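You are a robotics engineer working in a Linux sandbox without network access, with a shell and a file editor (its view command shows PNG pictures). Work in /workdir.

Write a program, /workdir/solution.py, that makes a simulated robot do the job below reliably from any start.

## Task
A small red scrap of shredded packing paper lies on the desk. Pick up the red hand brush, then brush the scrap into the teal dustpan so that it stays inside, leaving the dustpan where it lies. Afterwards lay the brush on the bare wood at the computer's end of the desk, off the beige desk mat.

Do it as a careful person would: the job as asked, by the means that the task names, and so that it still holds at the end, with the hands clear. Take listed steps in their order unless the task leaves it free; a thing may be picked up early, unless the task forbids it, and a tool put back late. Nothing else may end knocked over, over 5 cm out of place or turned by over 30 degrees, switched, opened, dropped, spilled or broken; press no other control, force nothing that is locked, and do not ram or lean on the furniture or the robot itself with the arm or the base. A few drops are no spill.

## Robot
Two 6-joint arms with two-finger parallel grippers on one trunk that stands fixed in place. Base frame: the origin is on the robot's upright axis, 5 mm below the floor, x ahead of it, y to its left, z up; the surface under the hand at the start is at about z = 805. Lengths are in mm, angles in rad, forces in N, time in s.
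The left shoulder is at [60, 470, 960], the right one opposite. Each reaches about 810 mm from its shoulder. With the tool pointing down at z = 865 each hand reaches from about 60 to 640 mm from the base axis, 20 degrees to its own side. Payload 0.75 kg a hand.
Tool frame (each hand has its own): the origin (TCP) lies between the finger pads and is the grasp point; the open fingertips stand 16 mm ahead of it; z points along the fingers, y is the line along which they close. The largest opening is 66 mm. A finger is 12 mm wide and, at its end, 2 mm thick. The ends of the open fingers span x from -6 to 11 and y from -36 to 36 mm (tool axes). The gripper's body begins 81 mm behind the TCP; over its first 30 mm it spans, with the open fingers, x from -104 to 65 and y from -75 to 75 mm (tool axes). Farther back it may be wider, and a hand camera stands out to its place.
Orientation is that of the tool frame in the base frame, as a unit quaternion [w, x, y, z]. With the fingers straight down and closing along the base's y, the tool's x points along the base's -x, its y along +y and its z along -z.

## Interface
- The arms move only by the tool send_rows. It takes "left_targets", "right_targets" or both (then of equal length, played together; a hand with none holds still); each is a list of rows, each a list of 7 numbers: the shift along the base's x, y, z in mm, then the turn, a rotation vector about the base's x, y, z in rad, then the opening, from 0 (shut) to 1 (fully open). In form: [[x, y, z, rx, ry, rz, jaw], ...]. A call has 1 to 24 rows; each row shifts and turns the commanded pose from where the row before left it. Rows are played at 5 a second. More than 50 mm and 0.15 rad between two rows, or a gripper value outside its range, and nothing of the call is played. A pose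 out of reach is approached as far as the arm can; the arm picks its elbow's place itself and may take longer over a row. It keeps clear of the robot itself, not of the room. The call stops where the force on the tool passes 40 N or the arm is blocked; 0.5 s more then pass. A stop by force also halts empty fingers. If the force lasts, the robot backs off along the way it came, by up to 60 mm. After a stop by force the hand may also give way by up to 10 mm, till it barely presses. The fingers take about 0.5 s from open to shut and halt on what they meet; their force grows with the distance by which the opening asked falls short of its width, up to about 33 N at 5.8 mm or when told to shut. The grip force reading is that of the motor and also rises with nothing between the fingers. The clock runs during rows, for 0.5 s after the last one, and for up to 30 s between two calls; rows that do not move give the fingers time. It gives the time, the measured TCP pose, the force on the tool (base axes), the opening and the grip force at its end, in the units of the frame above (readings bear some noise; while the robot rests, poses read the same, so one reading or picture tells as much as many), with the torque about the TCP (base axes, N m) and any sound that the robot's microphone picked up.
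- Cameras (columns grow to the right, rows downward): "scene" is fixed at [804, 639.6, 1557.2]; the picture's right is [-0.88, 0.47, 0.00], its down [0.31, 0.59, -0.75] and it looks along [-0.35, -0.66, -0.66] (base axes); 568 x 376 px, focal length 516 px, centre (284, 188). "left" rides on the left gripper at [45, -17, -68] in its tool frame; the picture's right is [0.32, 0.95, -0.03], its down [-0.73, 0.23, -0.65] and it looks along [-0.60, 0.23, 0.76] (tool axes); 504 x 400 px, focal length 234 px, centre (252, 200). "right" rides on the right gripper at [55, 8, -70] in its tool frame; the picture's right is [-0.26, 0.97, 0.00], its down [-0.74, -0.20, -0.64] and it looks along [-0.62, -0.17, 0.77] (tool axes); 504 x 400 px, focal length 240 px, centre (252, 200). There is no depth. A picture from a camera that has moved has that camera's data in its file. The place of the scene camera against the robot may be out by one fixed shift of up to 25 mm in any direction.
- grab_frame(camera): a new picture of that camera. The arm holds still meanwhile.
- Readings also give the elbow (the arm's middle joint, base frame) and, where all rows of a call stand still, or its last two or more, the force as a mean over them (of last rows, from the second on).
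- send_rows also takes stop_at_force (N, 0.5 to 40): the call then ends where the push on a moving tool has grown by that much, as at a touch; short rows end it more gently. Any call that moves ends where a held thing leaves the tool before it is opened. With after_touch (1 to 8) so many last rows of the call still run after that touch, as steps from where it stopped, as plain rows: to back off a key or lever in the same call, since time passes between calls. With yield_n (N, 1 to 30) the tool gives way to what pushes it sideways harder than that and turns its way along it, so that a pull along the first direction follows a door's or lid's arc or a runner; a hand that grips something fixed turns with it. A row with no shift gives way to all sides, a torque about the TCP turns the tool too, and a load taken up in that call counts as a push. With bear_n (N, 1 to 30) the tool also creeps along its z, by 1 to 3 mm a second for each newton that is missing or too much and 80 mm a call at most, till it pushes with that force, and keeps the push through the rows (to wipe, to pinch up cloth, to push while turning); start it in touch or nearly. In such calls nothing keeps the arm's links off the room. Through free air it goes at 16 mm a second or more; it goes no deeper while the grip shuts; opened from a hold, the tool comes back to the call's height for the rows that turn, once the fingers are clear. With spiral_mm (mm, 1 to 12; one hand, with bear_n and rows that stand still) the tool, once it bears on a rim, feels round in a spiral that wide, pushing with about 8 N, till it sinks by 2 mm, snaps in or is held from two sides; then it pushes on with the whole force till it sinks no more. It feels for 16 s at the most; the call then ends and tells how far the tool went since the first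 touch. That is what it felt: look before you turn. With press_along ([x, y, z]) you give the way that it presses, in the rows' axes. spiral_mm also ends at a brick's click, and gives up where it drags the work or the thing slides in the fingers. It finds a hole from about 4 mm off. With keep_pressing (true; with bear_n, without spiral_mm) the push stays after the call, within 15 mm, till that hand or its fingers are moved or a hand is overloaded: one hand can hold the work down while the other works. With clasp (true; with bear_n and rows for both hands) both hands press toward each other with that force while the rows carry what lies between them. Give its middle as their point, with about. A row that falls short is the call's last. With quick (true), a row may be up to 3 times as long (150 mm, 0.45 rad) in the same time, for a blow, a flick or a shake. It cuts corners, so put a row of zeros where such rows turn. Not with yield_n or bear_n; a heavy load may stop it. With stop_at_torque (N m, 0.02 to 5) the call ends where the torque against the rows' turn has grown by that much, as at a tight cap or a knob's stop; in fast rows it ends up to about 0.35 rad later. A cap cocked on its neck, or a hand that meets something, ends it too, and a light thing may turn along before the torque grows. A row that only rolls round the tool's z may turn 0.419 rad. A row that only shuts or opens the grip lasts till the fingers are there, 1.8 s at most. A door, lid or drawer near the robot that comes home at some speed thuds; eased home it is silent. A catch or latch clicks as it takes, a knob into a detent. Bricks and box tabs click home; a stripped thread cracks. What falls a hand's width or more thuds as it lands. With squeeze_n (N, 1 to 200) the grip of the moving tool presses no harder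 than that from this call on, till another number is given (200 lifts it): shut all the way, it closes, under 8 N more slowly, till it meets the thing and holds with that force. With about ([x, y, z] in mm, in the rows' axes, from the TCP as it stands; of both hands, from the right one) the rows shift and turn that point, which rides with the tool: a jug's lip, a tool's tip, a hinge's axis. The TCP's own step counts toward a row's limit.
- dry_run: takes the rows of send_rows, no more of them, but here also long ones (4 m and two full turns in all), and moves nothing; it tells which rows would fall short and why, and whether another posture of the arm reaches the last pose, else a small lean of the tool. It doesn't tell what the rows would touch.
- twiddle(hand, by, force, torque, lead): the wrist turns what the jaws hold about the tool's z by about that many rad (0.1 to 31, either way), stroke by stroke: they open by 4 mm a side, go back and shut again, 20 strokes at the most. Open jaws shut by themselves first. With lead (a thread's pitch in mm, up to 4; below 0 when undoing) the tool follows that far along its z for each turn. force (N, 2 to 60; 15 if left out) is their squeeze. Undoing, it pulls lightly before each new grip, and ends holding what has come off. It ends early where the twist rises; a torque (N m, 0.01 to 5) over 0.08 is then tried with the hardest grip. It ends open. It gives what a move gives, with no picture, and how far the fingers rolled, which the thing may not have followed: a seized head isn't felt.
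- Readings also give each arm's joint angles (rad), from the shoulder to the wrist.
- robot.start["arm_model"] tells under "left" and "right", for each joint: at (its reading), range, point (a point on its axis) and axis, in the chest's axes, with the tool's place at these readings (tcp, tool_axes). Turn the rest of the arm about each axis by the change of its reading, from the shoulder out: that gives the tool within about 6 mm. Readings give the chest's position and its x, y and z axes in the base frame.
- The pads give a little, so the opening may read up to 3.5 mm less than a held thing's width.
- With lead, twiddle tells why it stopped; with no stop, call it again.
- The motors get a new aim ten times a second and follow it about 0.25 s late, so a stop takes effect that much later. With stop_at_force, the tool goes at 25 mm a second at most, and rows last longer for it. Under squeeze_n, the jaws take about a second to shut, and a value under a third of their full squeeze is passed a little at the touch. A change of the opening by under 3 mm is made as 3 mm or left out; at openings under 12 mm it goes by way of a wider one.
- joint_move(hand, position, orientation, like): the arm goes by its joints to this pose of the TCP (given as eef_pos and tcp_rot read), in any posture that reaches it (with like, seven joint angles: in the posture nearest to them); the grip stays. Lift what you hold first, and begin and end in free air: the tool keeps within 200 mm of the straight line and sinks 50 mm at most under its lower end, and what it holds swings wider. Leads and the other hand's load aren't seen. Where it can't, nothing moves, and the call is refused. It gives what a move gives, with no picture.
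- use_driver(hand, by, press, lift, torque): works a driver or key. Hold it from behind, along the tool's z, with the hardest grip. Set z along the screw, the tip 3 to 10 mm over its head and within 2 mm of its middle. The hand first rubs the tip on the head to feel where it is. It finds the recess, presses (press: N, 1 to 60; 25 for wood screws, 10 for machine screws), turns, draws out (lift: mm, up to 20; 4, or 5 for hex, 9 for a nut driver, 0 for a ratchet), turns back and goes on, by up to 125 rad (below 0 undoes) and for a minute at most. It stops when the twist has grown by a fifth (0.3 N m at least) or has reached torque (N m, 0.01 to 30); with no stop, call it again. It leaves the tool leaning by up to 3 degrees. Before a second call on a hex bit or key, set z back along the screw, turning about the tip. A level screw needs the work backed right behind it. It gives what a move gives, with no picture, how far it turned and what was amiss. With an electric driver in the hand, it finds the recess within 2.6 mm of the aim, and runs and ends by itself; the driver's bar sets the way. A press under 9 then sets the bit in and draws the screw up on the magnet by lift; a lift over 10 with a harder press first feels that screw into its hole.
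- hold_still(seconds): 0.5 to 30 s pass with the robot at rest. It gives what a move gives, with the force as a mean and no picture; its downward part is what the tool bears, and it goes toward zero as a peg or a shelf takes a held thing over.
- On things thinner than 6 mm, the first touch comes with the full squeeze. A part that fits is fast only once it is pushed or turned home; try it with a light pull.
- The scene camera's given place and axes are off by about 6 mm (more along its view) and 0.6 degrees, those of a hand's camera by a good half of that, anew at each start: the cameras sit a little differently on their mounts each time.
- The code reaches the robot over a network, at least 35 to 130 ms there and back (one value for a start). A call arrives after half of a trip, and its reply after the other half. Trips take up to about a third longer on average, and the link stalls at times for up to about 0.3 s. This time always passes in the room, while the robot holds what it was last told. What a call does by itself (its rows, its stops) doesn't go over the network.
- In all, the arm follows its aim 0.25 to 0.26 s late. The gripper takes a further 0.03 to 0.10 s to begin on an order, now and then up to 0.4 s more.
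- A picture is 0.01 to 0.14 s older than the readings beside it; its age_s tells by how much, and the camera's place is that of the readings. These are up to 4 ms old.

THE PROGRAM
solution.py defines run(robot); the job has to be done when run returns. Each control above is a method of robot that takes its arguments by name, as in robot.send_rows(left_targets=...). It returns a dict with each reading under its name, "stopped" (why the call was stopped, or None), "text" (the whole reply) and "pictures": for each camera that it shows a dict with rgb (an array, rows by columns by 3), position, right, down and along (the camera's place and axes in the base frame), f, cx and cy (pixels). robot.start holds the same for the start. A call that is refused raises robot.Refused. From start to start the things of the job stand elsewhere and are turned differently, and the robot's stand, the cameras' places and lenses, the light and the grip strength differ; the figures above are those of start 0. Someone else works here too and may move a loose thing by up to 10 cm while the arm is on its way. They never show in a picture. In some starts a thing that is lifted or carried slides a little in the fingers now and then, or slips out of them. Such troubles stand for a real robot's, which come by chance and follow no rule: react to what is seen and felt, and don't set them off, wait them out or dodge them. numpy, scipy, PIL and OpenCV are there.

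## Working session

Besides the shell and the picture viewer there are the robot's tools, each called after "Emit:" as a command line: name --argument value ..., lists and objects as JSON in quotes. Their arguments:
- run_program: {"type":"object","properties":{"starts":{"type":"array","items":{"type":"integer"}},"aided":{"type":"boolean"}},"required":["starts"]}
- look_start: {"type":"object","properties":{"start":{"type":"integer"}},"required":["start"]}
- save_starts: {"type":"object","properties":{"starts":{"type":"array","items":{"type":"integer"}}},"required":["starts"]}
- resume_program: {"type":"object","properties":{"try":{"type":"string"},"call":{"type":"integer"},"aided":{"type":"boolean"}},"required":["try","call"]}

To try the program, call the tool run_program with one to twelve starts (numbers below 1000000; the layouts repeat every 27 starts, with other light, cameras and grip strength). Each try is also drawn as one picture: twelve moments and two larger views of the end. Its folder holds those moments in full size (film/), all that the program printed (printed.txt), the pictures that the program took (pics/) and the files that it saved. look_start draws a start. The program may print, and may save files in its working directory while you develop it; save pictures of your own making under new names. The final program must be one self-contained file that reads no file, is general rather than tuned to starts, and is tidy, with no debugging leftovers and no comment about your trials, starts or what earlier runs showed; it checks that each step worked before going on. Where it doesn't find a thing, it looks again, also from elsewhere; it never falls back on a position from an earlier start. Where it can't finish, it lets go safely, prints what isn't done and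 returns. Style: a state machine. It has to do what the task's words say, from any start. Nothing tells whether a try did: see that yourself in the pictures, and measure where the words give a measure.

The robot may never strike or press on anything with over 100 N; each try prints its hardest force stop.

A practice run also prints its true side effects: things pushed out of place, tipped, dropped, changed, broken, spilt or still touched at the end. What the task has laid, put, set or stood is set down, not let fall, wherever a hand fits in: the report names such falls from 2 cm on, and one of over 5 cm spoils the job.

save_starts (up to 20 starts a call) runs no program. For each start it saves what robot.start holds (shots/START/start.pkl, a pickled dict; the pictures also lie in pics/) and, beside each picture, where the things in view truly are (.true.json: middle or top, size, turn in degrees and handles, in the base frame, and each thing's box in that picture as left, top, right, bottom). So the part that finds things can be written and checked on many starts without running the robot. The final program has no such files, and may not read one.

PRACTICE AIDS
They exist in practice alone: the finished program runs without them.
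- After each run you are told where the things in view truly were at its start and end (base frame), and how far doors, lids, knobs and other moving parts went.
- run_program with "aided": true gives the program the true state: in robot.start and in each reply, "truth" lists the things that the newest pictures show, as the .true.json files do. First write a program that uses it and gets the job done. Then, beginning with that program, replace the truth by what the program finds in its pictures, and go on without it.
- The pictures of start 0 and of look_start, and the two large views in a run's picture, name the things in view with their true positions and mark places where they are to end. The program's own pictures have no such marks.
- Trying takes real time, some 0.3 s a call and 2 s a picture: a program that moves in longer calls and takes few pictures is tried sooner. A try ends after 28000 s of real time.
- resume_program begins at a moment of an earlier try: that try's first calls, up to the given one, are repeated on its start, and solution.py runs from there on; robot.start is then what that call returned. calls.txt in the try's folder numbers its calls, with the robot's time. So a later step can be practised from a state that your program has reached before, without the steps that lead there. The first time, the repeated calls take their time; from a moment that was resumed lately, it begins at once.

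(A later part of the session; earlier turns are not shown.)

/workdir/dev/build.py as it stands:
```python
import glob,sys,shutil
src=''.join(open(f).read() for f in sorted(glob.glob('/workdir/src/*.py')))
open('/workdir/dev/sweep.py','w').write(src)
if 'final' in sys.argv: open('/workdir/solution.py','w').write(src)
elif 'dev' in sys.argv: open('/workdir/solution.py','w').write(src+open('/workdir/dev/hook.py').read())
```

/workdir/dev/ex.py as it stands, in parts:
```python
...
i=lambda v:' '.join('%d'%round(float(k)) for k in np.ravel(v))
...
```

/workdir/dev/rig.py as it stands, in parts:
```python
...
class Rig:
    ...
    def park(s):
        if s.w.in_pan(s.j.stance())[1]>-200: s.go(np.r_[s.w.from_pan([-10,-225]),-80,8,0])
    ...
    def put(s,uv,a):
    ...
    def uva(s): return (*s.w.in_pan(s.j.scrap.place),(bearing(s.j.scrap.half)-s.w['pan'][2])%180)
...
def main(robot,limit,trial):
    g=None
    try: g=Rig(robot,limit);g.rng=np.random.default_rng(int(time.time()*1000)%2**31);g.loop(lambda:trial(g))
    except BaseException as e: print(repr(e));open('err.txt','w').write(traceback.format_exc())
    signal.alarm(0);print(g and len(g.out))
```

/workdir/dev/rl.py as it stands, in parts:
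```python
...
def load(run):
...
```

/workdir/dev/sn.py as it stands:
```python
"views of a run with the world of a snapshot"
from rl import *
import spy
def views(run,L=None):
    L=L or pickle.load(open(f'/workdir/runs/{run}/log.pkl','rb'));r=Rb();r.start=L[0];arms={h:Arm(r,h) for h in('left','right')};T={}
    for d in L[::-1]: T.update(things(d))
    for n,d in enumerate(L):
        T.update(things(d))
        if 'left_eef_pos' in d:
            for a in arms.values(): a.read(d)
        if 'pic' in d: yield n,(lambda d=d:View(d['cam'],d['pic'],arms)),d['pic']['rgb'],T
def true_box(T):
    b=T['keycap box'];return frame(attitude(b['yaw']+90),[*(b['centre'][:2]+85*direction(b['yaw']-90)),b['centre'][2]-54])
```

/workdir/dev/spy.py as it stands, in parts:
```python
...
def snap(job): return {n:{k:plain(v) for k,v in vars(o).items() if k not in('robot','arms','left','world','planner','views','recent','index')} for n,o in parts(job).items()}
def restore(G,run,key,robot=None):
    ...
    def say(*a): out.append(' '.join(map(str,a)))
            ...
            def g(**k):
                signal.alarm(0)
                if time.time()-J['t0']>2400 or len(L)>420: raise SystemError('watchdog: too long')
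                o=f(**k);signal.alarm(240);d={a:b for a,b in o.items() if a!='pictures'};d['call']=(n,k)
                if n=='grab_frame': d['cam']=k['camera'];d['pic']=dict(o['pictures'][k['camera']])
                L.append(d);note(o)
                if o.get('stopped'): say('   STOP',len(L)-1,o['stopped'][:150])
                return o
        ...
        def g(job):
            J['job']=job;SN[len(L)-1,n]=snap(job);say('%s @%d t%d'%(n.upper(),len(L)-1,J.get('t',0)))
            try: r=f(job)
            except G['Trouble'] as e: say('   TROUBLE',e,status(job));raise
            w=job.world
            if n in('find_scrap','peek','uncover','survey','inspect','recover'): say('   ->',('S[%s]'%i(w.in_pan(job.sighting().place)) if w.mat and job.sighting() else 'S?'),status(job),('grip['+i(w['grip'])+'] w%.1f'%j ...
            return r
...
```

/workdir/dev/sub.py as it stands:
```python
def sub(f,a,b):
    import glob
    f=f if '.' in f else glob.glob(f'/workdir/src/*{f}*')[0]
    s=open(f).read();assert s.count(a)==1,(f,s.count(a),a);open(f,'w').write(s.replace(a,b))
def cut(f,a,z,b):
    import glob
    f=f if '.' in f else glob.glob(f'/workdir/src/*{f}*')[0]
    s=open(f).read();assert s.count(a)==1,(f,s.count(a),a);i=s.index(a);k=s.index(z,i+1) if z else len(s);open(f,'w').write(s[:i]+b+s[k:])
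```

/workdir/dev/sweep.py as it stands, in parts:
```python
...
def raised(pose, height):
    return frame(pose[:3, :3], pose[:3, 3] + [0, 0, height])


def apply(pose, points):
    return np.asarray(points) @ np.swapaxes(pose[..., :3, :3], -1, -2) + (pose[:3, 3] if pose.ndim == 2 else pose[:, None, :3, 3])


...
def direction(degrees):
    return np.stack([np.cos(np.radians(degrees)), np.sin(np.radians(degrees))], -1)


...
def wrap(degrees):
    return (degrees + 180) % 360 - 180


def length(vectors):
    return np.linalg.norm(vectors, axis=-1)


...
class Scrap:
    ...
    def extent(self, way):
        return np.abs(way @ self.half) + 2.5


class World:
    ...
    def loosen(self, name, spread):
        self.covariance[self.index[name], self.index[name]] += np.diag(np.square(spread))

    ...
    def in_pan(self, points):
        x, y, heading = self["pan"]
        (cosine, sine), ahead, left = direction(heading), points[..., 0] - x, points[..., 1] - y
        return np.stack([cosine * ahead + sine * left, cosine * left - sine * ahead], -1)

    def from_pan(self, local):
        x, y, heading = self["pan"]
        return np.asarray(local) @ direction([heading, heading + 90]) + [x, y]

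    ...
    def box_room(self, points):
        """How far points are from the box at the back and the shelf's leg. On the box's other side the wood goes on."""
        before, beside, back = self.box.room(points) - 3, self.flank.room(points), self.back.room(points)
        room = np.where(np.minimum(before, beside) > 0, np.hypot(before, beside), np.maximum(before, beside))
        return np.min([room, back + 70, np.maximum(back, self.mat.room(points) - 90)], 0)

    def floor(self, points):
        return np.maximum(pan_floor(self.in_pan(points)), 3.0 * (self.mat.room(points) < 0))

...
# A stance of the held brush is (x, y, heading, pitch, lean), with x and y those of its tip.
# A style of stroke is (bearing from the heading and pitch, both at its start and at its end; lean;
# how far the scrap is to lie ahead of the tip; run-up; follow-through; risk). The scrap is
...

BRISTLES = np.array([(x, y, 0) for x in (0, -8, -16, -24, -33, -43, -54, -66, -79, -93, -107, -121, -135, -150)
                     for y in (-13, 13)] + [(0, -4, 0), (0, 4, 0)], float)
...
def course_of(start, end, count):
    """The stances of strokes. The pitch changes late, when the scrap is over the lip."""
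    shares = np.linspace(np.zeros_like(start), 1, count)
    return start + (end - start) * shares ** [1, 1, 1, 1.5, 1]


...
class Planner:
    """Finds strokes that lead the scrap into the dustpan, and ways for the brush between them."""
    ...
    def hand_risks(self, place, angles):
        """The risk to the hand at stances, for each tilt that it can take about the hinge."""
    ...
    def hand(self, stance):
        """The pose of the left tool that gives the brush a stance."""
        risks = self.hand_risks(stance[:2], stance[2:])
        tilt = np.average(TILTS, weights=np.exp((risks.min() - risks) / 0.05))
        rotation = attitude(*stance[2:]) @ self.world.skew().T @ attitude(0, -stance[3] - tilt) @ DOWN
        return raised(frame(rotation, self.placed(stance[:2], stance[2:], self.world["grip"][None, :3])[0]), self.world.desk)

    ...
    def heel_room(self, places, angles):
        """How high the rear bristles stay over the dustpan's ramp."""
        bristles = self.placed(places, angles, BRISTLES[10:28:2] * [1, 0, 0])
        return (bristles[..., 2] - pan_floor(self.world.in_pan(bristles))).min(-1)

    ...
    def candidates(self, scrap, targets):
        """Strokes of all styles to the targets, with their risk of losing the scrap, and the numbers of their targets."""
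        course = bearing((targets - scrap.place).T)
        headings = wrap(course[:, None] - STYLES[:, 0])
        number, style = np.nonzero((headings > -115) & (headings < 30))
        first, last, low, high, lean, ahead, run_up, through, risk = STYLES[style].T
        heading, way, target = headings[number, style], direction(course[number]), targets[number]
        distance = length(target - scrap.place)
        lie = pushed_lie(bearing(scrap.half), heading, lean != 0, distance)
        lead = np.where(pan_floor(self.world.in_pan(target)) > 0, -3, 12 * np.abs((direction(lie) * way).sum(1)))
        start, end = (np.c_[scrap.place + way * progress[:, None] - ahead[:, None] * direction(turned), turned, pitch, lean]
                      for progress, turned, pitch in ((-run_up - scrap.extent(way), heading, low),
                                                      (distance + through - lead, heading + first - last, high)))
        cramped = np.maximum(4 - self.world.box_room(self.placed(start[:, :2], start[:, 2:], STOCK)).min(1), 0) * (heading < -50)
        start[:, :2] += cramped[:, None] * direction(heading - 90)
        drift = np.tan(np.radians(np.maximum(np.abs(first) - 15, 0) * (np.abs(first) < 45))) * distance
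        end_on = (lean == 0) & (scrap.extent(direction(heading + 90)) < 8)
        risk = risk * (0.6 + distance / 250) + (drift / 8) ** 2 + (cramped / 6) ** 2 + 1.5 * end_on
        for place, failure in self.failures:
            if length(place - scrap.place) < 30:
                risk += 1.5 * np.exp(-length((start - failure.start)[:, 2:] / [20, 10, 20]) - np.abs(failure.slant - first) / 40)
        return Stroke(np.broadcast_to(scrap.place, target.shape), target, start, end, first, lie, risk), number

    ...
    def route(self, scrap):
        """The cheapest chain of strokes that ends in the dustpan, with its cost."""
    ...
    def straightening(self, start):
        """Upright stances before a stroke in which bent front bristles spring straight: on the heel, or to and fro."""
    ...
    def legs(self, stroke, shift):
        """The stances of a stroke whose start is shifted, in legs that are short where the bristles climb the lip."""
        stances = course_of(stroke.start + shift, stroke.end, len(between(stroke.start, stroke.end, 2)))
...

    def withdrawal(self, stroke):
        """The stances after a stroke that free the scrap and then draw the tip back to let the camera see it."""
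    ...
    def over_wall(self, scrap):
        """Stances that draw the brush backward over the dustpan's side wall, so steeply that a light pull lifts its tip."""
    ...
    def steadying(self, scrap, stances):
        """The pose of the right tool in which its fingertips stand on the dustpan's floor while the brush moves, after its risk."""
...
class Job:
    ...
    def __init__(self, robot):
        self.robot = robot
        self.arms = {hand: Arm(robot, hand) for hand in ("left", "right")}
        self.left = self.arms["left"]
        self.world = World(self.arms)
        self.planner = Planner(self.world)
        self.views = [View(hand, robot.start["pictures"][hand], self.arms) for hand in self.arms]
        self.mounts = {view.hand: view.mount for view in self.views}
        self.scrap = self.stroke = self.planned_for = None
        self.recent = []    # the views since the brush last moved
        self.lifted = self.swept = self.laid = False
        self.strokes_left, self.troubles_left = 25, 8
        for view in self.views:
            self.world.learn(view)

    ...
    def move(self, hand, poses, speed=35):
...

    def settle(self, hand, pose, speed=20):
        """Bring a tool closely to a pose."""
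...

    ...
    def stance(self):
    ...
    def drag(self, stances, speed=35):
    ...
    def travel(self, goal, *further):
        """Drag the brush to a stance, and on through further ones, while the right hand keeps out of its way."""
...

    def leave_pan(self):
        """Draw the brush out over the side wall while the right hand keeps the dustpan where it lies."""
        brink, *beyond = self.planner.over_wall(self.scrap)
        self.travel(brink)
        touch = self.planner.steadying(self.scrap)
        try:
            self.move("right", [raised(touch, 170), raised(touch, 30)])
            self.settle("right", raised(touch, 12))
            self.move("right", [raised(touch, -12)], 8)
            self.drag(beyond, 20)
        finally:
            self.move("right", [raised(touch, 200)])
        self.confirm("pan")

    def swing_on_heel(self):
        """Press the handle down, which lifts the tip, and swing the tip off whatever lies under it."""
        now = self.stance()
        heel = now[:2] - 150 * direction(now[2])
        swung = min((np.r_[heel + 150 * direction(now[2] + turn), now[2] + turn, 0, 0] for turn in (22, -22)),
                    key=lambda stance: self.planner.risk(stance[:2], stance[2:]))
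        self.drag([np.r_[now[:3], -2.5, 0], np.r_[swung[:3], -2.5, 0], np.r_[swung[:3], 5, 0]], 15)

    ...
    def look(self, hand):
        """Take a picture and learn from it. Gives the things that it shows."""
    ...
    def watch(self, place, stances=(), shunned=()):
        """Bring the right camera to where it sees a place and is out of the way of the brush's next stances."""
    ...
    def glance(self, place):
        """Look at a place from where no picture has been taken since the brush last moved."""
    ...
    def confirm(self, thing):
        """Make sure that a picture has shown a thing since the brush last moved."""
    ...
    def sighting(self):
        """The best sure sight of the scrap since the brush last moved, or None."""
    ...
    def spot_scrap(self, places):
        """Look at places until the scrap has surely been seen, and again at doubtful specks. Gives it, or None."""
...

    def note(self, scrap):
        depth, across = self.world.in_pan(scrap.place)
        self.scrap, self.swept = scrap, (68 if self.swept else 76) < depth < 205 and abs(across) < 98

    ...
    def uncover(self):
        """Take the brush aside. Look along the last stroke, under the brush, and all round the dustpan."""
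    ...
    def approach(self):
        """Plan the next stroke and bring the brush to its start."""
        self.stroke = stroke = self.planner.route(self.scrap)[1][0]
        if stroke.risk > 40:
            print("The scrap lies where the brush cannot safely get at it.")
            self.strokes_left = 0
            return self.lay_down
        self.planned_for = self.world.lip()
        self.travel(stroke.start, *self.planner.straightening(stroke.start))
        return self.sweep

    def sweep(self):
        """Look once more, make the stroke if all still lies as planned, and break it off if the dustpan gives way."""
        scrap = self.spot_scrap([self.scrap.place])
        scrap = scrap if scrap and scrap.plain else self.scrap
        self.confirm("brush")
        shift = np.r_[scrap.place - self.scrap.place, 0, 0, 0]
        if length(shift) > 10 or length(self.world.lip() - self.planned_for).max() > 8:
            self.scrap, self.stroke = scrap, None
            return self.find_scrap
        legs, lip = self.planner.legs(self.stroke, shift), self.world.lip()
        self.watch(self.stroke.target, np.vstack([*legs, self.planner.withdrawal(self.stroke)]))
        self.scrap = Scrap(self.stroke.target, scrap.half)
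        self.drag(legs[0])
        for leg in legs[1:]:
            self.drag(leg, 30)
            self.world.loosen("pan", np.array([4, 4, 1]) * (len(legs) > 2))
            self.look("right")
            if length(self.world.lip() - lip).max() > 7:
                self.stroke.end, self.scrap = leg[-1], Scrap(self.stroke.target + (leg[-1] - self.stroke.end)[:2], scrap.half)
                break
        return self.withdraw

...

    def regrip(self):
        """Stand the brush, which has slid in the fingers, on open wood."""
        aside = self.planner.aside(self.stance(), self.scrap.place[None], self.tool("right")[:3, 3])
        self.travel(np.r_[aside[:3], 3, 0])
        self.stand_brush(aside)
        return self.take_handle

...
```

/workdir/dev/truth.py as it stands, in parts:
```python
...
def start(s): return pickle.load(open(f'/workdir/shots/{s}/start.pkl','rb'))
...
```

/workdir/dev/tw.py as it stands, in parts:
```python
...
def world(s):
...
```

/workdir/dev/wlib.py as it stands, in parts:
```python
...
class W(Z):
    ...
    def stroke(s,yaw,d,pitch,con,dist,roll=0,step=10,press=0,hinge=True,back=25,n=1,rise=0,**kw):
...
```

```bash
cd /workdir/dev; python - <<'E'
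from sub import *
cut('job','    def leave_pan(self','    def swing_on_heel','''    def steadied_drag(self, touch, stances, speed):
        """Drag the brush while the right fingertips stand on the dustpan's floor and keep it where it lies."""
        try:
            self.move("right", [raised(touch, 170), raised(touch, 30)])
            self.settle("right", raised(touch, 12))
            self.move("right", [raised(touch, -12)], 8)
            self.drag(stances, speed)
        finally:
            self.move("right", [raised(touch, 200)])

    def leave_pan(self):
        """Draw the brush out over the side wall."""
        stances = self.planner.over_wall(self.scrap)
        self.travel(stances[0])
        self.steadied_drag(self.planner.steadying(self.scrap, stances)[1], stances[1:], 20)
        self.confirm("pan")

''')
cut('job','    def sweep(self','    def regrip','''    def aim(self):
        """Look once more, and go on only if all still lies as planned."""
        scrap = self.spot_scrap([self.scrap.place])
        if scrap and not scrap.plain and length(scrap.place - self.scrap.place) > 7:
            self.glance(scrap.place)
            scrap = self.sighting()
        scrap = scrap if scrap and scrap.plain else self.scrap
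        self.confirm("brush")
        shift = np.r_[scrap.place - self.scrap.place, 0, 0, 0]
        self.scrap = scrap
        if length(shift) > 10 or length(self.world.lip() - self.planned_for).max() > 8:
            self.stroke = None
            return self.find_scrap
        self.legs = self.planner.legs(self.stroke, shift)
        return self.cross_lip if len(self.legs) > 2 else self.sweep

    def cross_lip(self):
        """Push the scrap up the ramp: in one go if the right hand can steady the dustpan, else only while that stays put."""
        *climb, rest = self.legs
        stances, lip = np.vstack(climb), self.world.lip()
        risk, touch = self.planner.steadying(self.scrap, stances)
        if risk < 2:
            self.steadied_drag(touch, stances, 30)
            self.expect_scrap(stances[-1])
        else:
            self.watch(self.stroke.target, stances)
            self.drag(climb[0])
            for leg in climb[1:]:
                self.drag(leg, 30)
                self.expect_scrap(leg[-1])
                self.world.loosen("pan", [4, 4, 1])
                self.look("right")
                if length(self.world.lip() - lip).max() > 7:
                    self.stroke.end = leg[-1]
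                    return self.withdraw
        if self.left_behind():
            return self.find_scrap
        self.legs = [rest]
        return self.sweep

    def sweep(self):
        """Push the scrap to its target."""
        self.watch(self.stroke.target, np.vstack([*self.legs, self.planner.withdrawal(self.stroke)]))
        self.expect_scrap(self.stroke.end)
        for leg in self.legs:
            self.drag(leg, 20 if self.world.floor(self.stroke.target) else 30)
        self.look("right")
        return self.withdraw

    def withdraw(self):
        """Take the brush back off the scrap, unless that is seen to have stayed behind."""
        if not self.left_behind():
            self.drag(self.planner.withdrawal(self.stroke), 20)
        return self.find_scrap

''')
sub('job','''    def note(self, scrap):''','''    def expect_scrap(self, stance):
        """Take it that the stroke has brought the scrap along as far as a stance."""
        self.scrap = Scrap(self.stroke.target + (stance - self.stroke.end)[:2], self.scrap.half)

    def left_behind(self):
        """Whether the scrap is seen well away from where the stroke should have brought it."""
        scrap = self.spot_scrap([self.stroke.scrap] if self.world.floor(self.stroke.target) else [])
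        if scrap and length(scrap.place - self.scrap.place) > 35:
            self.scrap = scrap
        return self.scrap is scrap

    def note(self, scrap):''')
sub('job','self.scrap = self.stroke = self.planned_for = None','self.scrap = self.stroke = self.legs = self.planned_for = None')
E
python build.py dev; cat > e49.py <<'E'
"replan at a snapshot: run call"
from sn import *
import time
for a in sys.argv[1:]:
    run,n=a.split(':');S=pickle.load(open(f'../runs/{run}/snap.pkl','rb'));key=[k for k in S if k[1]=='approach'][int(n)];j=spy.restore(vars(sweep),run,key);w=j.world
    t=time.time();c,ch=j.planner.route(j.scrap)
    print(a,key,'%.1f %.1fs'%(c,time.time()-t),w.in_pan(j.scrap.place).round(),'gaps',w.box_room(w.from_pan([[0,-120],[0,-60],[0,0],[0,60]])).round(),*['\n   | phi%d/%d h%d p%d-%d r%.1f >%d,%d a%d'%(k.slant,round(k.slant+k.start[2]-k.end[2]),k.start[2],k.start[3],k.end[3],k.risk,*w.in_pan(k.target).round(),(k.lie-w['pan'][2])%180) for k in ch])
E
python e49.py 059_start408:1 059_start428:1 059_start430:1 059_start418:1
```

```text
059_start408:1 (37, 'approach') 48.3 4.5s [ 299. -169.] gaps [39. 40. 43. 84.] 
   | phi0/0 h-2 p12-12 r0.9 >38,-178 a91 
   | phi8/8 h-43 p12-12 r1.0 >-15,-146 a50 
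   | phi-22/-22 h-65 p12-12 r7.5 >-22,-84 a28 
   | phi-88/-88 h-63 p2-14 r20.0 >38,-45 a28 
   | phi-112/-88 h-15 p4-4 r2.2 >84,24 a168
059_start428:1 (37, 'approach') 36.9 10.5s [ 247. -177.] gaps [ 50.  61.  86. 134.] 
   | phi0/0 h-27 p12-12 r1.5 >-15,-146 a83 
   | phi-22/-22 h-68 p12-12 r4.5 >-32,-100 a42 
   | phi-88/-88 h-74 p2-14 r19.1 >38,-45 a42 
   | phi-112/-88 h-32 p4-4 r1.7 >84,24 a168
059_start430:1 (37, 'approach') 83.4 4.5s [ 257. -174.] gaps [25. 31. 37. 52.] 
   | phi0/0 h-6 p12-12 r1.5 >38,-146 a82 
   | phi-88/-88 h-22 p17-17 r26.8 >84,-24 a82
059_start418:1 (38, 'approach') 19.8 11.5s [ 249. -175.] gaps [ 71.  77.  84. 113.] 
   | phi0/0 h-12 p12-12 r1.0 >-15,-160 a86 
   | phi-22/-22 h-67 p12-12 r5.8 >-32,-66 a32 
   | phi-88/-88 h-70 p2-14 r3.8 >38,-24 a32 
   | phi-112/-88 h-31 p6-6 r1.0 >84,24 a158
```

```bash
cd /workdir/dev; python - <<'E'
from sub import *
sub('job','''straightening(stroke.start))
        return self.sweep''','''straightening(stroke.start))
        return self.aim''')
E
python build.py dev; cat > e50.py <<'E'
from sn import *
for run in('059_start408','059_start428','059_start430','059_start418','059_start421','059_start429','059_start407','056_start381','056_start401','056_start403'):
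    S=pickle.load(open(f'../runs/{run}/snap.pkl','rb'));key=[k for k in S if k[1]=='approach'][1];j=spy.restore(vars(sweep),run,key);w=j.world;p=j.planner
    print(run,int(run[-3:])%27,'pan',w['pan'].round(),'gaps',w.box_room(w.from_pan([[0,-120],[0,-60],[0,0],[0,60]])).round())
    if '056' in run: continue
    hs=np.arange(-120,0,1.)
    for u in(-45,-25):
      o=[]
      for lean in(10,22,35,45):
        o.append([int(hs[np.argmax(p.hand_risks(w.from_pan([u,v])[None],np.c_[hs,hs*0+3,hs*0+lean]).min(-1)<3)]-wrap(w['pan'][2]+90)) for v in(-70,-35,0,40)])
      print('   u',u,*o)
E
python e50.py
```

```text
059_start408 3 pan [ 739. -173.  176.] gaps [39. 40. 43. 84.]
   u -45 [25, 27, 29, 34] [21, 23, 25, 30] [14, 17, 20, 35] [9, 11, 22, -25]
   u -25 [22, 23, 25, 29] [17, 19, 21, 25] [11, 13, 15, 20] [5, 7, 10, 23]
059_start428 23 pan [ 673. -222.  159.] gaps [ 50.  61.  86. 134.]
   u -45 [38, 38, 40, 42] [33, 34, 36, 39] [27, 28, 30, 46] [22, 23, 32, 35]
   u -25 [34, 35, 35, 37] [30, 30, 31, 33] [23, 24, 25, 28] [17, 18, 20, 31]
059_start430 25 pan [ 718. -166. -180.] gaps [25. 31. 37. 52.]
   u -45 [16, 17, 20, 24] [12, 13, 16, 20] [5, 7, 10, 16] [0, 1, 4, 19]
   u -25 [13, 14, 16, 20] [8, 10, 12, 16] [1, 3, 6, 10] [-4, -2, 0, 9]
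059_start418 13 pan [ 677. -245.  171.] gaps [ 71.  77.  84. 113.]
   u -45 [27, 29, 33, -20] [22, 25, 29, -20] [16, 19, 38, -20] [11, 18, 26, -20]
   u -25 [23, 25, 28, 34] [19, 21, 24, 53] [12, 15, 19, -20] [6, 9, 21, -20]
059_start421 16 pan [ 668. -215. -180.] gaps [66. 70. 74. 82.]
   u -45 [11, 13, 15, 20] [7, 8, 11, 17] [0, 2, 5, 12] [-5, -3, 0, 14]
   u -25 [9, 10, 12, 16] [4, 5, 8, 12] [-3, -1, 2, 7] [-10, -7, -3, 7]
059_start429 24 pan [ 712.  -58. -182.] gaps [ 63.  81.  99. 116.]
   u -45 [15, 15, 16, 17] [8, 9, 10, 12] [0, 1, 2, 5] [-7, -6, -4, -1]
   u -25 [12, 12, 13, 14] [5, 6, 7, 9] [-4, -2, 0, 1] [-12, -10, -8, -5]
059_start407 2 pan [ 716.  -97. -181.] gaps [ 93. 107. 108. 109.]
   u -45 [15, 15, 16, 18] [9, 10, 12, 14] [0, 2, 4, 7] [-6, -3, -1, 2]
   u -25 [12, 13, 13, 15] [6, 7, 8, 10] [-2, 0, 1, 4] [-10, -8, -5, -2]
056_start381 3 pan [ 739. -173. -184.] gaps [53. 57. 61. 81.]
056_start401 23 pan [ 672. -220.  159.] gaps [ 51.  63.  86. 134.]
056_start403 25 pan [ 719. -167. -180.] gaps [66. 67. 67. 78.]
```

```bash
cd /workdir/dev; cat ex.py | cut -c1-240; cat camp.py | cut -c1-240; cat hook.py; ls ../runs | grep -E '^04[0-3]' | tr '\n' ' '; head -30 ../runs/040_start*/rig.txt | head -40
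```

```text
"helpers for experiments on a rebuilt job"
import sys;sys.path.insert(0,'/workdir/dev')
import sweep,again
from sweep import *
np.set_printoptions(precision=1,suppress=True,linewidth=200)
T={}
class R:
    def __init__(s,r): s.r=r;s.start=r.start;s.Refused=r.Refused;s.note(r.start)
    def note(s,o):
        for t in o.get('truth') or []: T[t['name']+('_top' if 'top' in t else '')]=t
    def __getattr__(s,n):
        def g(**k): o=getattr(s.r,n)(**k);s.note(o);return o
        return g
i=lambda v:' '.join('%d'%round(float(k)) for k in np.ravel(v))
def P(): return np.r_[T['dustpan']['centre'][:2],T['dustpan']['yaw']]
def S():
    p=P();o=p[:2]+171.5*direction(p[2]);s=T['paper shred'];return np.r_[(s['centre'][:2]-o)@direction([p[2]+180,p[2]+270]).T,(s['yaw']-p[2])%180,s['tilt']]
def begin(robot,run):
    job=again.rebuild(vars(sweep),R(robot),run)
    for d in job.log: job.robot.note(d)
    return job
def st(job,u,v,h,p,l): return np.r_[job.world.from_pan([u,v]),h,p,l]
def TIP():
    B=T['hand brush'];t=B['centre']+attitude(B['yaw'],B['tilt'])@[138,0,-39];p=P();o=p[:2]+171.5*direction(p[2])
    return np.r_[(t[:2]-o)@direction([p[2]+180,p[2]+270]).T,t[2]-T['dustpan']['foot_top_z'][0],B['yaw'],B['tilt']]
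"campaign: many lip crossings with random parameters; the brush itself takes the scrap back out"
from ex import *
import ex,sweep,signal,traceback,time,resource
class RR(R):
    fresh=False
    def note(s,o):
        R.note(s,o)
        if 'truth' in o: s.fresh=any(t['name']=='paper shred' for t in o['truth'])
class Camp(Job):
    trial=None;begun=False;fails=0
    def say(s,*a): print(*a,file=s.log)
    def sighting(s,views):
        c=Job.sighting(s,views)
        if not s.robot.fresh or not s.world.held:
            if c and c.plain and s.world.held: s.say('  only seen',i(s.world.in_pan(c.place)),len(s.npic))
            return c
        u,v,a,t=S();w=s.world
        if not(c and c.plain) or length(w.in_pan(c.place)-[u,v])>7: s.say('  missed',i(S()),c and (i(w.in_pan(c.place)),round(c.contrast,2)),len(s.npic))
        return Scrap(w.from_pan([u,v]),12*direction(w['pan'][2]+a),contrast=1)
    def look(s,h): s.npic.append(0);return Job.look(s,h)
    def decide(s):
        w=s.world;u,v=w.in_pan(s.scrap.place);a=(bearing(s.scrap.half)-w['pan'][2])%180
        if s.trial and s.done:
            s.say(s.trial[0],i(s.trial[1]),'>',i([u,v,a,S()[3]]),'|',i(wrap(P()-s.p0)));s.fails=(s.fails+1)*(s.trial[0]=='X' and u<4)
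        s.trial=s.stroke=None
        if time.time()>s.end: return None
        if (np.abs(w['grip'][:3]-s.HANDLE.place)>[16,8,12]).any(): return s.regrip
        if 0<u<210 and abs(v)<122 and u>47: s.say('in the pan');return None
        return s.approach
    def approach(s):
        w=s.world;c=s.scrap;u,v=w.in_pan(c.place);a=(bearing(c.half)-w['pan'][2])%180;rng=s.rng;pl=s.planner;away=abs(wrap(w['pan'][2]))>135
        if not(-80<u<47 and abs(v)<100): return Job.approach(s)
        v0=s.v0 if away else -25;best=None
        cross=u<1 and u>-50 and abs(v-v0)<35 and s.fails<rng.choice([1,1,2])
        for attempt in (cross,False):
            lean=rng.choice([14,22,22,30]);p,ah=[(2.5,-18),(2.5,-36),(4,-26),(7,-18),(11,-14)][rng.integers(5)];pace=rng.choice([14,14,40]);wig=int(pace<20 and rng.random()<.4)
            kind=rng.choice(3,p=[.6,.3,.1]);best=None
            for k in range(400):
                if attempt:
                    skew=rng.uniform(8,48);phi=rng.uniform(80,120) if away else rng.uniform(70,105)
                    h=wrap(w['pan'][2]+(90+skew if away else skew-90));sd=-1 if away else 1;way=direction(h+sd*phi);d=(26-u)/max(way@direction(w['pan'][2]),.3);st=(p,-sd*lean,ah,22,-10)
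                else:
                    tg=np.array([rng.uniform(-42,-14),v0+rng.uniform(-22,22)]);d=length(tg-[u,v]);way=(w.from_pan(tg)-c.place)/d
                    if k%100==99: kind=rng.integers(3)
                    sd=rng.choice([-1,1]);phi=[sd*rng.uniform(78,105),rng.uniform(-15,15),rng.uniform(165,195)][kind];h=wrap(bearing(way)-phi)
                    st=[(7,-sd*22,-19,24,-10),(12,0,0,16,-6),(22,0,-12,32,0)][kind]
                    if d<20 or not -115<h<30: continue
                t=c.place-st[2]*direction(h);A=np.r_[t-way*(st[3]+c.extent(way)),h,st[:2]];B=np.r_[t+way*(d+st[4]),h,st[:2]];K=np.linspace(A,B,6)
                r=pl.risk(K[:,:2],K[:,2:]).max()
                if best is None or r<best[0]: best=(r,A,B,c.place+way*d,[away,lean,p,ah,skew,phi,pace,wig] if attempt else [kind,wrap(h-w['pan'][2]),phi,*tg])
                if r<1.8: break
            if best and best[0]<3.5: break
        if not best or best[0]>9: s.say('stuck',i([u,v]));return Job.approach(s)
        r,A,B,tg,par=best;s.pace,s.wig=(pace,wig) if attempt else (18,0)
        s.trial=('X' if attempt else 'reset',[*par,u,v,a,S()[3]]);s.done=False;s.p0=P()
        s.stroke=Stroke(c.place,tg,0,0,A,B);s.planned_for=w.lip()
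        path=pl.transfer(s.stance(),A,c)+[np.r_[A[:4],0]];s.watch(c.place,path);s.drag(path)
        return s.sweep
    def sweep(s):
        if not s.trial: return Job.sweep(s)
        c=s.spot_scrap([s.scrap.place]);c=c if c and c.plain else s.scrap;s.confirm('brush',-60);w=s.world
        if length(c.place-s.scrap.place)>5 or length(wrap(P()-s.p0))>3: s.say('  disturbed',s.trial[0],i(s.trial[1]),'>',i(S()),'|',i(wrap(P()-s.p0)))
        if length(c.place-s.scrap.place)>5: s.scrap,s.stroke=c,None;return s.find_scrap
        s.p0=P();A,B=s.stroke.start,s.stroke.end;path=between(A,B,s.pace if not s.wig else 3)
        if s.wig: path[:,:2]+=8*np.array([(0,1,1,0,-1,-1)[k%6] for k in range(len(path))])[:,None]*direction(A[2])*(w.in_pan(path-B+np.r_[s.stroke.target,0,0,0])[:,:1]>-12)
        s.watch(s.stroke.target,[s.planner.withdrawal(s.stroke),A,B]);s.scrap=Scrap(s.stroke.target,c.half)
        s.drag(path[:1]);s.seen.clear();s.move('left',[s.planner.hand(q) for q in path[1:]],48);s.look('right');s.done=True
        if s.robot.fresh: s.say('  at end',i(S()),'|',i(wrap(P()-s.p0)))
        return s.withdraw
def main(robot,limit,v0=10):
    def bark(*a): raise SystemError('watchdog')
    signal.signal(signal.SIGALRM,bark);signal.alarm(limit+400);log=open('camp.txt','w',buffering=1);bad=0
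    try:
        j=Camp(RR(robot));j.log=log;j.npic=[];j.v0=v0;j.end=time.time()+limit;j.rng=np.random.default_rng();state=j.survey
        while state and bad<8 and time.time()<j.end+200:
            if state.__name__ in('peek','uncover','regrip'): j.say(' ',state.__name__,len(j.npic))
            try: state=state()
            except (Trouble,robot.Refused) as e: j.say('TROUBLE',state.__name__,e,len(j.npic));bad+=1;j.trial=None;state=j.recover
    except BaseException: print(traceback.format_exc()[-700:],file=log)
    signal.alarm(0);print(resource.getrusage(0).ru_maxrss//1000,'MB',int(time.process_time()))


# ======== development hook ========
import sys
sys.path.insert(0, '/workdir/dev')
import spy
run = spy.wrap(globals())
040_start19 040_start46 041_start100 041_start19 041_start46 041_start73 042_start100 042_start127 042_start154 042_start181 042_start19 042_start208 042_start46 042_start73 043_start70 ==> ../runs/040_start19/rig.txt <==
pick 347 -47 4.2
ROW 50 34 6 -22 -57 93 0 -38 19 13 -7 52 89 0
pick -7 52 4.2
ROW 145 22 10 -20 -50 94 -20 -14 15 164 -18 44 105 0

==> ../runs/040_start46/rig.txt <==
pick 347 -46 4.3
ROW 145 22 14 -15 -69 109 0 -13 5 98 999 0 0 0
pick 326 125 0.0
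^^^^^^^^^^^^^^^^^^^^^^^^^^^^^^^
  File "/workdir/dev/rig.py", line 29, in put
    s.find();c=j.scrap;psi=bearing(c.half);u,v=w.in_pan(c.place);op=.36;pl=c.place
    ~~~~~~^^
  File "/workdir/dev/rig.py", line 25, in find
    j=s.j;j.scrap=j.spot_scrap([j.scrap.place]*2+[s.w.from_pan([150,30]),s.w.from_pan([0,30])]) or j.search_scrap()
                                                                                                   ~~~~~~~~~~~~~~^^
  File "/workdir/dev/sweep.py", line 1152, in search_scrap
    raise Trouble("the scrap is not in sight")
sweep.Trouble: the scrap is not in sight
```

```bash
cd /workdir/runs; for f in 042_start*/rig.txt; do echo $f; grep -E '^(ROW|pick|wall)' $f | tr '\n' ';' | cut -c1-420; echo; tail -1 ${f%rig.txt}err.txt 2>/dev/null | cut -c1-150; done; ls | grep -E '^04[4-9]|^05[12]' | tr '\n' ' '; cat */camp.txt 2>/dev/null | grep -c '^X'
```

```text
042_start100/rig.txt
pick 346 -47 4.0;

042_start127/rig.txt

042_start154/rig.txt

042_start181/rig.txt
pick 347 -48 4.4;ROW 0 20 22 3 -30 -69 94 -17 3 25 1 79 35 23 1;pick 79 35 4.4;ROW 0 10 35 10 -18 -68 81 -22 -3 162 0 110 65 125 1;pick 110 65 2.9;ROW 0 20 -10 15 -12 -73 96 100 -34 83 0 143 -4 82 1;pick 143 -4 4.4;ROW 0 10 35 10 -18 -55 101 -30 -1 4 0 999 0 0 0;pick 71 41 4.4;ROW 0 10 5 15 -12 -51 106 -33 -5 154 0 -5 -6 153 0;ROW 0 38 22 5 -40 -64 112 -5 -6 153 0 79 -4 154 0;pick 79 -4 4.4;ROW 0 20 22 10 -18 -46 102

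SystemError: watchdog
042_start19/rig.txt
pick 348 -46 4.2;ROW 0 20 5 10 -18 -69 83 -31 -1 49 0 -12 6 56 1;ROW 0 38 -10 10 -18 -55 103 -12 6 56 0 -11 8 56 0;ROW 1 20 22 15 -12 -69 112 -11 8 56 0 999 0 0 2;pick -11 9 3.8;ROW 0 20 35 5 -22 -57 86 -24 15 139 0 -1 37 131 0;ROW 0 38 5 5 -40 -56 101 -1 37 131 180 -2 32 127 23;ROW 0 38 5 15 -12 -70 115 -2 32 127 180 999 0 0 5;ROW 0 10 35 15 -12 -81 96 -23 10 82 180 -13 18 91 1;pick -13 18 4.5;ROW 1 10 22 3 -30 -53 

042_start208/rig.txt

042_start46/rig.txt
pick 348 -47 4.0;pick 348 -47 0.0;wall 194 -20;pick 194 -20 4.0;ROW 0 20 22 5 -22 -64 90 -7 31 7 177 74 74 24 5;pick 74 74 4.0;ROW 0 20 22 15 -12 -52 92 -32 15 174 180 -25 19 173 0;ROW 0 10 35 10 -18 -50 114 -25 19 173 180 -77 -5 105 0;

042_start73/rig.txt
pick 347 -47 4.2;ROW 0 38 22 3 -30 -58 107 -30 -8 78 0 999 0 0 42;pick 317 88 0.0;pick 7 -24 0.0;pick -2 -23 1.8;ROW 0 10 5 15 -12 -83 73 -14 -2 120 90 999 0 0 55;pick 13 2 0.0;pick 9 6 4.2;ROW 0 20 35 5 -40 -66 93 -13 4 37 180 -1 15 89 1;ROW 0 38 5 5 -22 -78 82 -1 15 89 180 -2 16 89 1;ROW 0 38 5 5 -40 -80 96 -2 16 89 180 -18 3 86 51;pick -18 3 4.4;ROW 1 20 22 10 -18 -56 104 -37 1 165 180 292 44 173 1;

044_start70 045_start70 046_start70 047_start70 048_start70 049_start70 051_start105 051_start107 051_start110 051_start132 051_start235 051_start262 051_start289 051_start83 051_start96 052_start272 052_start273 052_start283 052_start286 052_start293 052_start294 052_start295 052_start316 45
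```

```bash
cd /workdir/runs; cat */camp.txt | grep '^X' | awk '{printf "%s; ", $0} NR%2==0{print ""}' | sed 's/X //g'; echo; cat 042_start*/rig.txt | grep ^ROW | sed 's/ROW //' | tr '\n' ';'
```

```text
1 22 2 -36 31 106 14 0 -44 11 164 0 > -8 48 120 0 | -7 -2 -2; 1 22 11 -14 37 82 14 0 -29 7 154 0 > -2 34 90 0 | 0 0 0; 
1 22 2 -36 48 119 14 0 -25 -21 104 0 > -2 -12 90 0 | 0 0 0; 1 22 7 -18 47 119 14 1 -2 -12 90 0 > -35 -11 92 0 | 0 0 0; 
1 22 2 -18 43 80 40 0 -11 24 93 0 > -6 37 91 0 | -4 -3 1; 1 14 7 -18 35 84 40 0 -6 37 91 0 > -3 42 90 0 | 0 0 0; 
1 22 11 -14 31 96 40 0 -26 19 112 0 > -18 23 78 6 | 0 0 0; 0 22 11 -14 12 74 40 0 -28 -17 62 0 > 11 -13 125 10 | 0 0 0; 
0 22 11 -14 15 72 40 0 -10 -32 101 0 > 30 -20 170 10 | 1 0 0; 0 30 4 -26 12 98 14 0 -21 -37 162 0 > 39 -22 22 10 | 0 0 0; 
0 22 7 -18 26 90 40 0 -32 -26 24 0 > -36 -158 100 10 | 0 0 0; 0 30 11 -14 27 95 40 0 -9 -22 73 0 > -8 -12 75 0 | 0 0 0; 
0 14 4 -26 35 91 14 0 -8 -12 75 0 > 27 19 87 10 | 0 0 0; 1 30 2 -36 45 98 14 0 -22 24 130 0 > -11 93 136 0 | 1 0 0; 
1 22 7 -18 45 105 40 0 -36 17 109 0 > -4 35 89 0 | 0 0 0; 1 22 4 -26 46 103 14 0 -21 0 131 0 > -11 42 142 0 | 0 0 0; 
1 22 2 -18 32 98 14 0 -28 29 139 0 > 8 75 165 171 | 0 0 0; 1 22 2 -18 33 102 14 0 -49 34 78 0 > 4 74 161 7 | 0 0 0; 
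1 14 11 -14 44 85 40 0 -21 29 168 7 > -4 -2 87 0 | 0 0 0; 1 22 2 -36 46 107 14 1 -32 5 83 0 > -53 11 110 0 | -23 74 -14; 
1 14 11 -14 32 83 14 0 -40 13 115 0 > -2 41 90 0 | 0 0 0; 1 22 2 -18 40 115 14 0 -22 5 95 0 > -3 -50 90 0 | 0 0 0; 
1 22 4 -26 22 92 14 0 -1 40 99 9 > 51 67 97 0 | 0 0 0; 1 30 7 -18 46 103 14 0 -42 -9 133 0 > -11 50 142 0 | 0 0 0; 
1 14 2 -36 38 111 14 0 -29 34 137 0 > -8 41 119 0 | 0 0 0; 1 30 11 -14 28 95 14 1 -8 41 119 0 > -3 39 89 0 | 0 0 0; 
1 22 2 -18 33 110 40 0 -20 15 114 0 > 25 53 11 10 | 0 0 0; 1 22 7 -18 34 84 14 0 -33 22 114 0 > -3 45 90 0 | 0 0 0; 
1 22 4 -26 29 83 40 0 -3 45 90 0 > 9 58 93 10 | -19 -5 -3; 1 22 2 -18 35 116 14 1 -18 29 126 0 > 3 62 156 7 | 0 1 0; 
1 14 11 -14 41 120 14 0 0 44 121 8 > 25 43 120 10 | 0 0 0; 1 14 7 -18 42 83 14 1 -1 21 101 81 > 25 63 132 170 | 0 0 0; 
1 22 11 -14 38 80 14 0 -20 4 166 0 > -16 2 88 0 | 0 0 0; 1 22 2 -36 40 90 14 0 -26 28 37 0 > -2 102 90 1 | 0 0 0; 
0 14 4 -26 10 90 14 0 -40 -29 154 0 > 21 -26 103 10 | 0 0 0; 0 14 2 -18 18 83 40 0 -23 -36 78 0 > 26 -22 148 10 | 0 0 0; 
0 30 7 -18 27 93 14 1 -43 -38 140 0 > 11 -3 168 10 | 12 3 2; 0 30 4 -26 42 89 14 0 -11 -35 151 5 > 18 -9 95 10 | 0 0 0; 
0 14 11 -14 30 74 14 0 -33 -29 88 0 > -10 -16 127 0 | 2 1 0; 0 14 4 -26 23 83 40 0 -10 -16 127 0 > -8 -14 119 0 | 0 0 0; 
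0 14 11 -14 24 100 14 1 -40 -27 107 0 > 0 -2 88 10 | 10 1 3; 0 22 11 -14 10 74 14 1 0 -2 88 10 > 6 -3 101 10 | 0 0 0; 
0 14 7 -18 43 83 14 0 -22 -15 86 0 > -4 6 94 0 | 3 1 -1; 0 30 7 -18 11 70 14 0 -28 -18 109 0 > -4 -19 98 0 | 0 0 0; 
0 22 11 -14 27 96 14 1 -12 -49 138 0 > -9 -19 127 0 | 0 0 0; 
0 20 22 3 -30 -69 94 -17 3 25 1 79 35 23 1;0 10 35 10 -18 -68 81 -22 -3 162 0 110 65 125 1;0 20 -10 15 -12 -73 96 100 -34 83 0 143 -4 82 1;0 10 35 10 -18 -55 101 -30 -1 4 0 999 0 0 0;0 10 5 15 -12 -51 106 -33 -5 154 0 -5 -6 153 0;0 38 22 5 -40 -64 112 -5 -6 153 0 79 -4 154 0;0 20 22 10 -18 -46 102 -20 -12 53 0 999 0 0 0;0 20 5 10 -18 -69 83 -31 -1 49 0 -12 6 56 1;0 38 -10 10 -18 -55 103 -12 6 56 0 -11 8 56 0;1 20 22 15 -12 -69 112 -11 8 56 0 999 0 0 2;0 20 35 5 -22 -57 86 -24 15 139 0 -1 37 131 0;0 38 5 5 -40 -56 101 -1 37 131 180 -2 32 127 23;0 38 5 15 -12 -70 115 -2 32 127 180 999 0 0 5;0 10 35 15 -12 -81 96 -23 10 82 180 -13 18 91 1;1 10 22 3 -30 -53 95 -15 -7 161 163 203 -231 31 1;0 10 5 3 -30 -63 107 -5 0 130 180 270 76 167 0;0 20 22 5 -22 -64 90 -7 31 7 177 74 74 24 5;0 20 22 15 -12 -52 92 -32 15 174 180 -25 19 173 0;0 10 35 10 -18 -50 114 -25 19 173 180 -77 -5 105 0;0 38 22 3 -30 -58 107 -30 -8 78 0 999 0 0 42;0 10 5 15 -12 -83 73 -14 -2 120 90 999 0 0 55;0 20 35 5 -40 -66 93 -13 4 37 180 -1 15 89 1;0 38 5 5 -22 -78 82 -1 15 89 180 -2 16 89 1;0 38 5 5 -40 -80 96 -2 16 89 180 -18 3 86 51;1 20 22 10 -18 -56 104 -37 1 165 180 292 44 173 1;
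```

```bash
cd /workdir/dev; free -m | head -2; cat > camp2.py <<'E'
"braced crossings of a scrap that hugs the lip"
from rig import *
import rig
def go(s,A): s.j.travel(A)
Rig.go=go
def find(s):
    j=s.j;c=j.spot_scrap([j.scrap.place]*2+[s.w.from_pan([150,30]),s.w.from_pan([0,30])])
    if not c: s.say('uncover');j.uncover();c=j.sighting()
    j.scrap=c
Rig.find=find
def trial(g):
    j,w,pl,rng=g.j,g.w,g.pl,g.rng;u,v,a=g.uva()
    if not(-30<u<0 and -45<v<45):
        g.park();g.put([-9,rng.uniform(-20,0)],rng.choice([90,90,60]));return
    c=j.scrap
    for k in range(300):
        skew=rng.uniform(6,30);lean=rng.choice([8,15,22,32]);p,ah=[(2.5,-25),(4,-22),(6.5,-17)][rng.integers(3)];up=rng.choice([0,5]);phi=rng.uniform(85,115);pace=rng.choice([10,30,48])
        h=wrap(w['pan'][2]+90+skew);way=direction(h-phi);d=(30-u)/(way@direction(w['pan'][2]));t=c.place-ah*direction(h)
        A=np.r_[t-way*(20+c.extent(way)),h,p,lean];B=np.r_[t+way*(d-10),h,p+up,lean];K=course_of(A,B,8)
        if pl.risk(K[:,:2],K[:,2:],np.array(-phi)).max()<2.5 and pl.heel_room(K[:4,:2],K[:4,2:]).min()>-1: break
    j.travel(A,*pl.straightening(A));c2=j.spot_scrap([c.place]);j.confirm('brush')
    if c2 and c2.plain and length(c2.place-c.place)>5: g.say('disturbed');j.scrap=c2;return
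    risk,touch=pl.steadying(c,K);P0=P()
    j.move('right',[raised(touch,170),raised(touch,30)]);j.settle('right',raised(touch,12));j.move('right',[raised(touch,-12)],8)
    j.settle('left',pl.hand(A));j.drag(K[[4,7]],pace);P1=P();j.move('right',[raised(touch,200)])
    j.drag([B-np.r_[way*24,0,-4,B[4]]],20);j.scrap=Scrap(c.place+way*d/2,c.half)
    c3=j.spot_scrap([j.scrap.place]*2)
    if c3: j.scrap=c3
    g.note(skew,lean,p,up,phi,pace,u,v,a,*(g.uva() if c3 else (999,0,0)),*wrap(P()-P0),risk)
    if not c3: g.find();g.say('then',i(g.uva()))
E
cat > hook2.py <<'E'


import sys
sys.path.insert(0, '/workdir/dev')
import spy
real = spy.wrap(globals())
def run(robot):
    T = robot.start['truth']
    T = T['things'] if isinstance(T, dict) else T
    P = [t for t in T if t['name'] == 'dustpan' and 'centre' in t]
    if P and abs(P[0]['centre'][0] - 456) < 6 and abs(P[0]['centre'][1] + 203) < 6:
        import camp2, rig
        return rig.main(robot, 1500, camp2.trial)
    real(robot)
E
python - <<'E'
from sub import *
cut('plan','# A style of stroke','BRISTLES =','''# A style of stroke is (bearing from the heading, pitch and lean, each at its start and at its end;
# how far the scrap is to lie ahead of the tip; run-up; follow-through; risk). The scrap is
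# pushed by the side of the bristles, pushed by their front, or drawn along under them.
STYLES = np.array(
    [(side * first, side * last, low, high, -side * lean, -side * (44 - lean), ahead - 0.35 * max(88 - first, 0),
      22 if high == low else 17, 0.9 * high - 16, risk + pitch_risk + max(88 - first, 0) * high / 80 + (lean - 22) / 12)
     for side in (1, -1)
     for first, last, risk in ((66, 66, 0.8), (77, 77, 0), (88, 88, 0), (100, 100, 0), (112, 112, 0.5), (112, 88, 0.3),
                               (124, 100, 1.0))
     for low, high, ahead, pitch_risk in ((2.5, 2.5, -20, 0.2), (4, 4, -27, 0), (6.5, 6.5, -20, 0.1), (10, 10, -16, 0.4),
                                          (14, 14, -13, 1.0), (17, 17, -11, 2.5), (2.5, 9, -20, 0.5), (2.5, 14, -18, 1.0))
     for lean in ((22, 32) if side < 0 and low < 5 else (22,))
     if first > 80 or high == low and (first > 70 or high < 5)]
    + [(angle, angle, pitch, pitch, 0, 0, 0, 16, -6, risk + pitch_risk)
       for angle, risk in ((-22, 1.6), (-15, 0.8), (-8, 0.6), (0, 0.5), (8, 0.6), (15, 0.8), (22, 1.6))
       for pitch, pitch_risk in ((12, 0), (18, 0.5))]
    + [(angle, angle, 22, 22, 0, 0, -12, 32, 0, 0.9 + abs(angle - 180) / 25) for angle in (155, 167, 180, 193, 205)])

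''')
sub('plan','-side * (44 - lean)','-side * (33 - lean / 2)')
sub('plan','first, last, low, high, lean, ahead,','first, last, low, high, lean, last_lean, ahead,')
sub('plan','''direction(turned), turned, pitch, lean]
                      for progress, turned, pitch in ((-run_up - scrap.extent(way), heading, low),
                                                      (distance + through - lead, heading + first - last, high)))''','''direction(turned), turned, *tilts]
                      for progress, turned, *tilts in ((-run_up - scrap.extent(way), heading, low, lean),
                                                       (distance + through - lead, heading + first - last, high, last_lean)))''')
E
python build.py; cat sweep.py hook2.py > ../solution.py;  python e49.py 059_start408:1 059_start428:1 059_start430:1 059_start418:1; cat > e51.py <<'E'
from tw import *
import time
for s in range(27):
    w,S=world(s);p=Planner(w)
    if s in(3,25,23): continue
    S=Scrap(w.from_pan([-32,0]),12*direction(w['pan'][2]+10));c,ch=p.route(S);k=[k for k in ch if len(p.legs(k,0))>2][0];st=np.vstack(p.legs(k,0)[:-1]);t=time.time()
    r,T=p.steadying(S,st);print(s,round(w['pan'][2]),'%.1f'%r,w.in_pan(apply(T,[0,0,16])).round(),'tilt',round(np.degrees(np.arccos(-T[2,2]))),'%.2f'%(time.time()-t),end=' | ')
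E
python e51.py
```

```text
               total        used        free      shared  buff/cache   available
Mem:            3984         358        3410          13         450        3625
059_start408:1 (37, 'approach') 48.3 5.6s [ 299. -169.] gaps [39. 40. 43. 84.] 
   | phi0/0 h-2 p12-12 r0.9 >38,-178 a91 
   | phi8/8 h-43 p12-12 r1.0 >-15,-146 a50 
   | phi-22/-22 h-65 p12-12 r7.5 >-22,-84 a28 
   | phi-88/-88 h-63 p2-14 r20.0 >38,-45 a28 
   | phi-112/-88 h-15 p4-4 r2.2 >84,24 a168
059_start428:1 (37, 'approach') 36.9 12.4s [ 247. -177.] gaps [ 50.  61.  86. 134.] 
   | phi0/0 h-27 p12-12 r1.5 >-15,-146 a83 
   | phi-22/-22 h-68 p12-12 r4.5 >-32,-100 a42 
   | phi-88/-88 h-74 p2-14 r19.1 >38,-45 a42 
   | phi-112/-88 h-32 p4-4 r1.7 >84,24 a168
059_start430:1 (37, 'approach') 83.4 5.3s [ 257. -174.] gaps [25. 31. 37. 52.] 
   | phi0/0 h-6 p12-12 r1.5 >38,-146 a82 
   | phi-88/-88 h-22 p17-17 r26.8 >84,-24 a82
059_start418:1 (38, 'approach') 19.8 14.3s [ 249. -175.] gaps [ 71.  77.  84. 113.] 
   | phi0/0 h-12 p12-12 r1.0 >-15,-160 a86 
   | phi-22/-22 h-67 p12-12 r5.8 >-32,-66 a32 
   | phi-88/-88 h-70 p2-14 r3.8 >38,-24 a32 
   | phi-112/-88 h-31 p6-6 r1.0 >84,24 a158
0 3 0.6 [ 85. -70.] tilt 18 0.05 | 1 -6 0.2 [115. -70.] tilt 6 0.05 | 2 179 0.6 [115.  70.] tilt 24 0.05 | 4 14 2.1 [145. -50.] tilt 24 0.05 | 5 -1 0.5 [115. -70.] tilt 6 0.04 | 6 1 0.5 [145. -50.] tilt 0 0.05 | 7 9 7.1 [145. -50.] tilt 30 0.04 | 8 -7 0.7 [115. -70.] tilt 12 0.05 | 9 9 3.0 [145. -50.] tilt 24 0.05 | 10 -3 0.5 [ 85. -70.] tilt 12 0.05 | 11 -85 0.2 [115. -50.] tilt 6 0.05 | 12 -80 0.3 [115. -50.] tilt 12 0.05 | 13 170 0.5 [115.  50.] tilt 12 0.05 | 14 -20 0.1 [ 85. -70.] tilt 0 0.05 | 15 7 3.1 [145. -50.] tilt 24 0.04 | 16 180 0.3 [115.  70.] tilt 6 0.04 | 17 -14 0.2 [115. -70.] tilt 12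 0.05 | 18 19 3.8 [145. -50.] tilt 30 0.04 | 19 178 0.1 [115.  50.] tilt 6 0.05 | 20 0 0.4 [115. -70.] tilt 6 0.06 | 21 -11 0.2 [115. -70.] tilt 6 0.05 | 22 -78 0.1 [115. -30.] tilt 6 0.05 | 24 178 1.6 [145.  50.] tilt 24 0.06 | 26 -2 1.3 [145. -50.] tilt 18 0.04 | 
```

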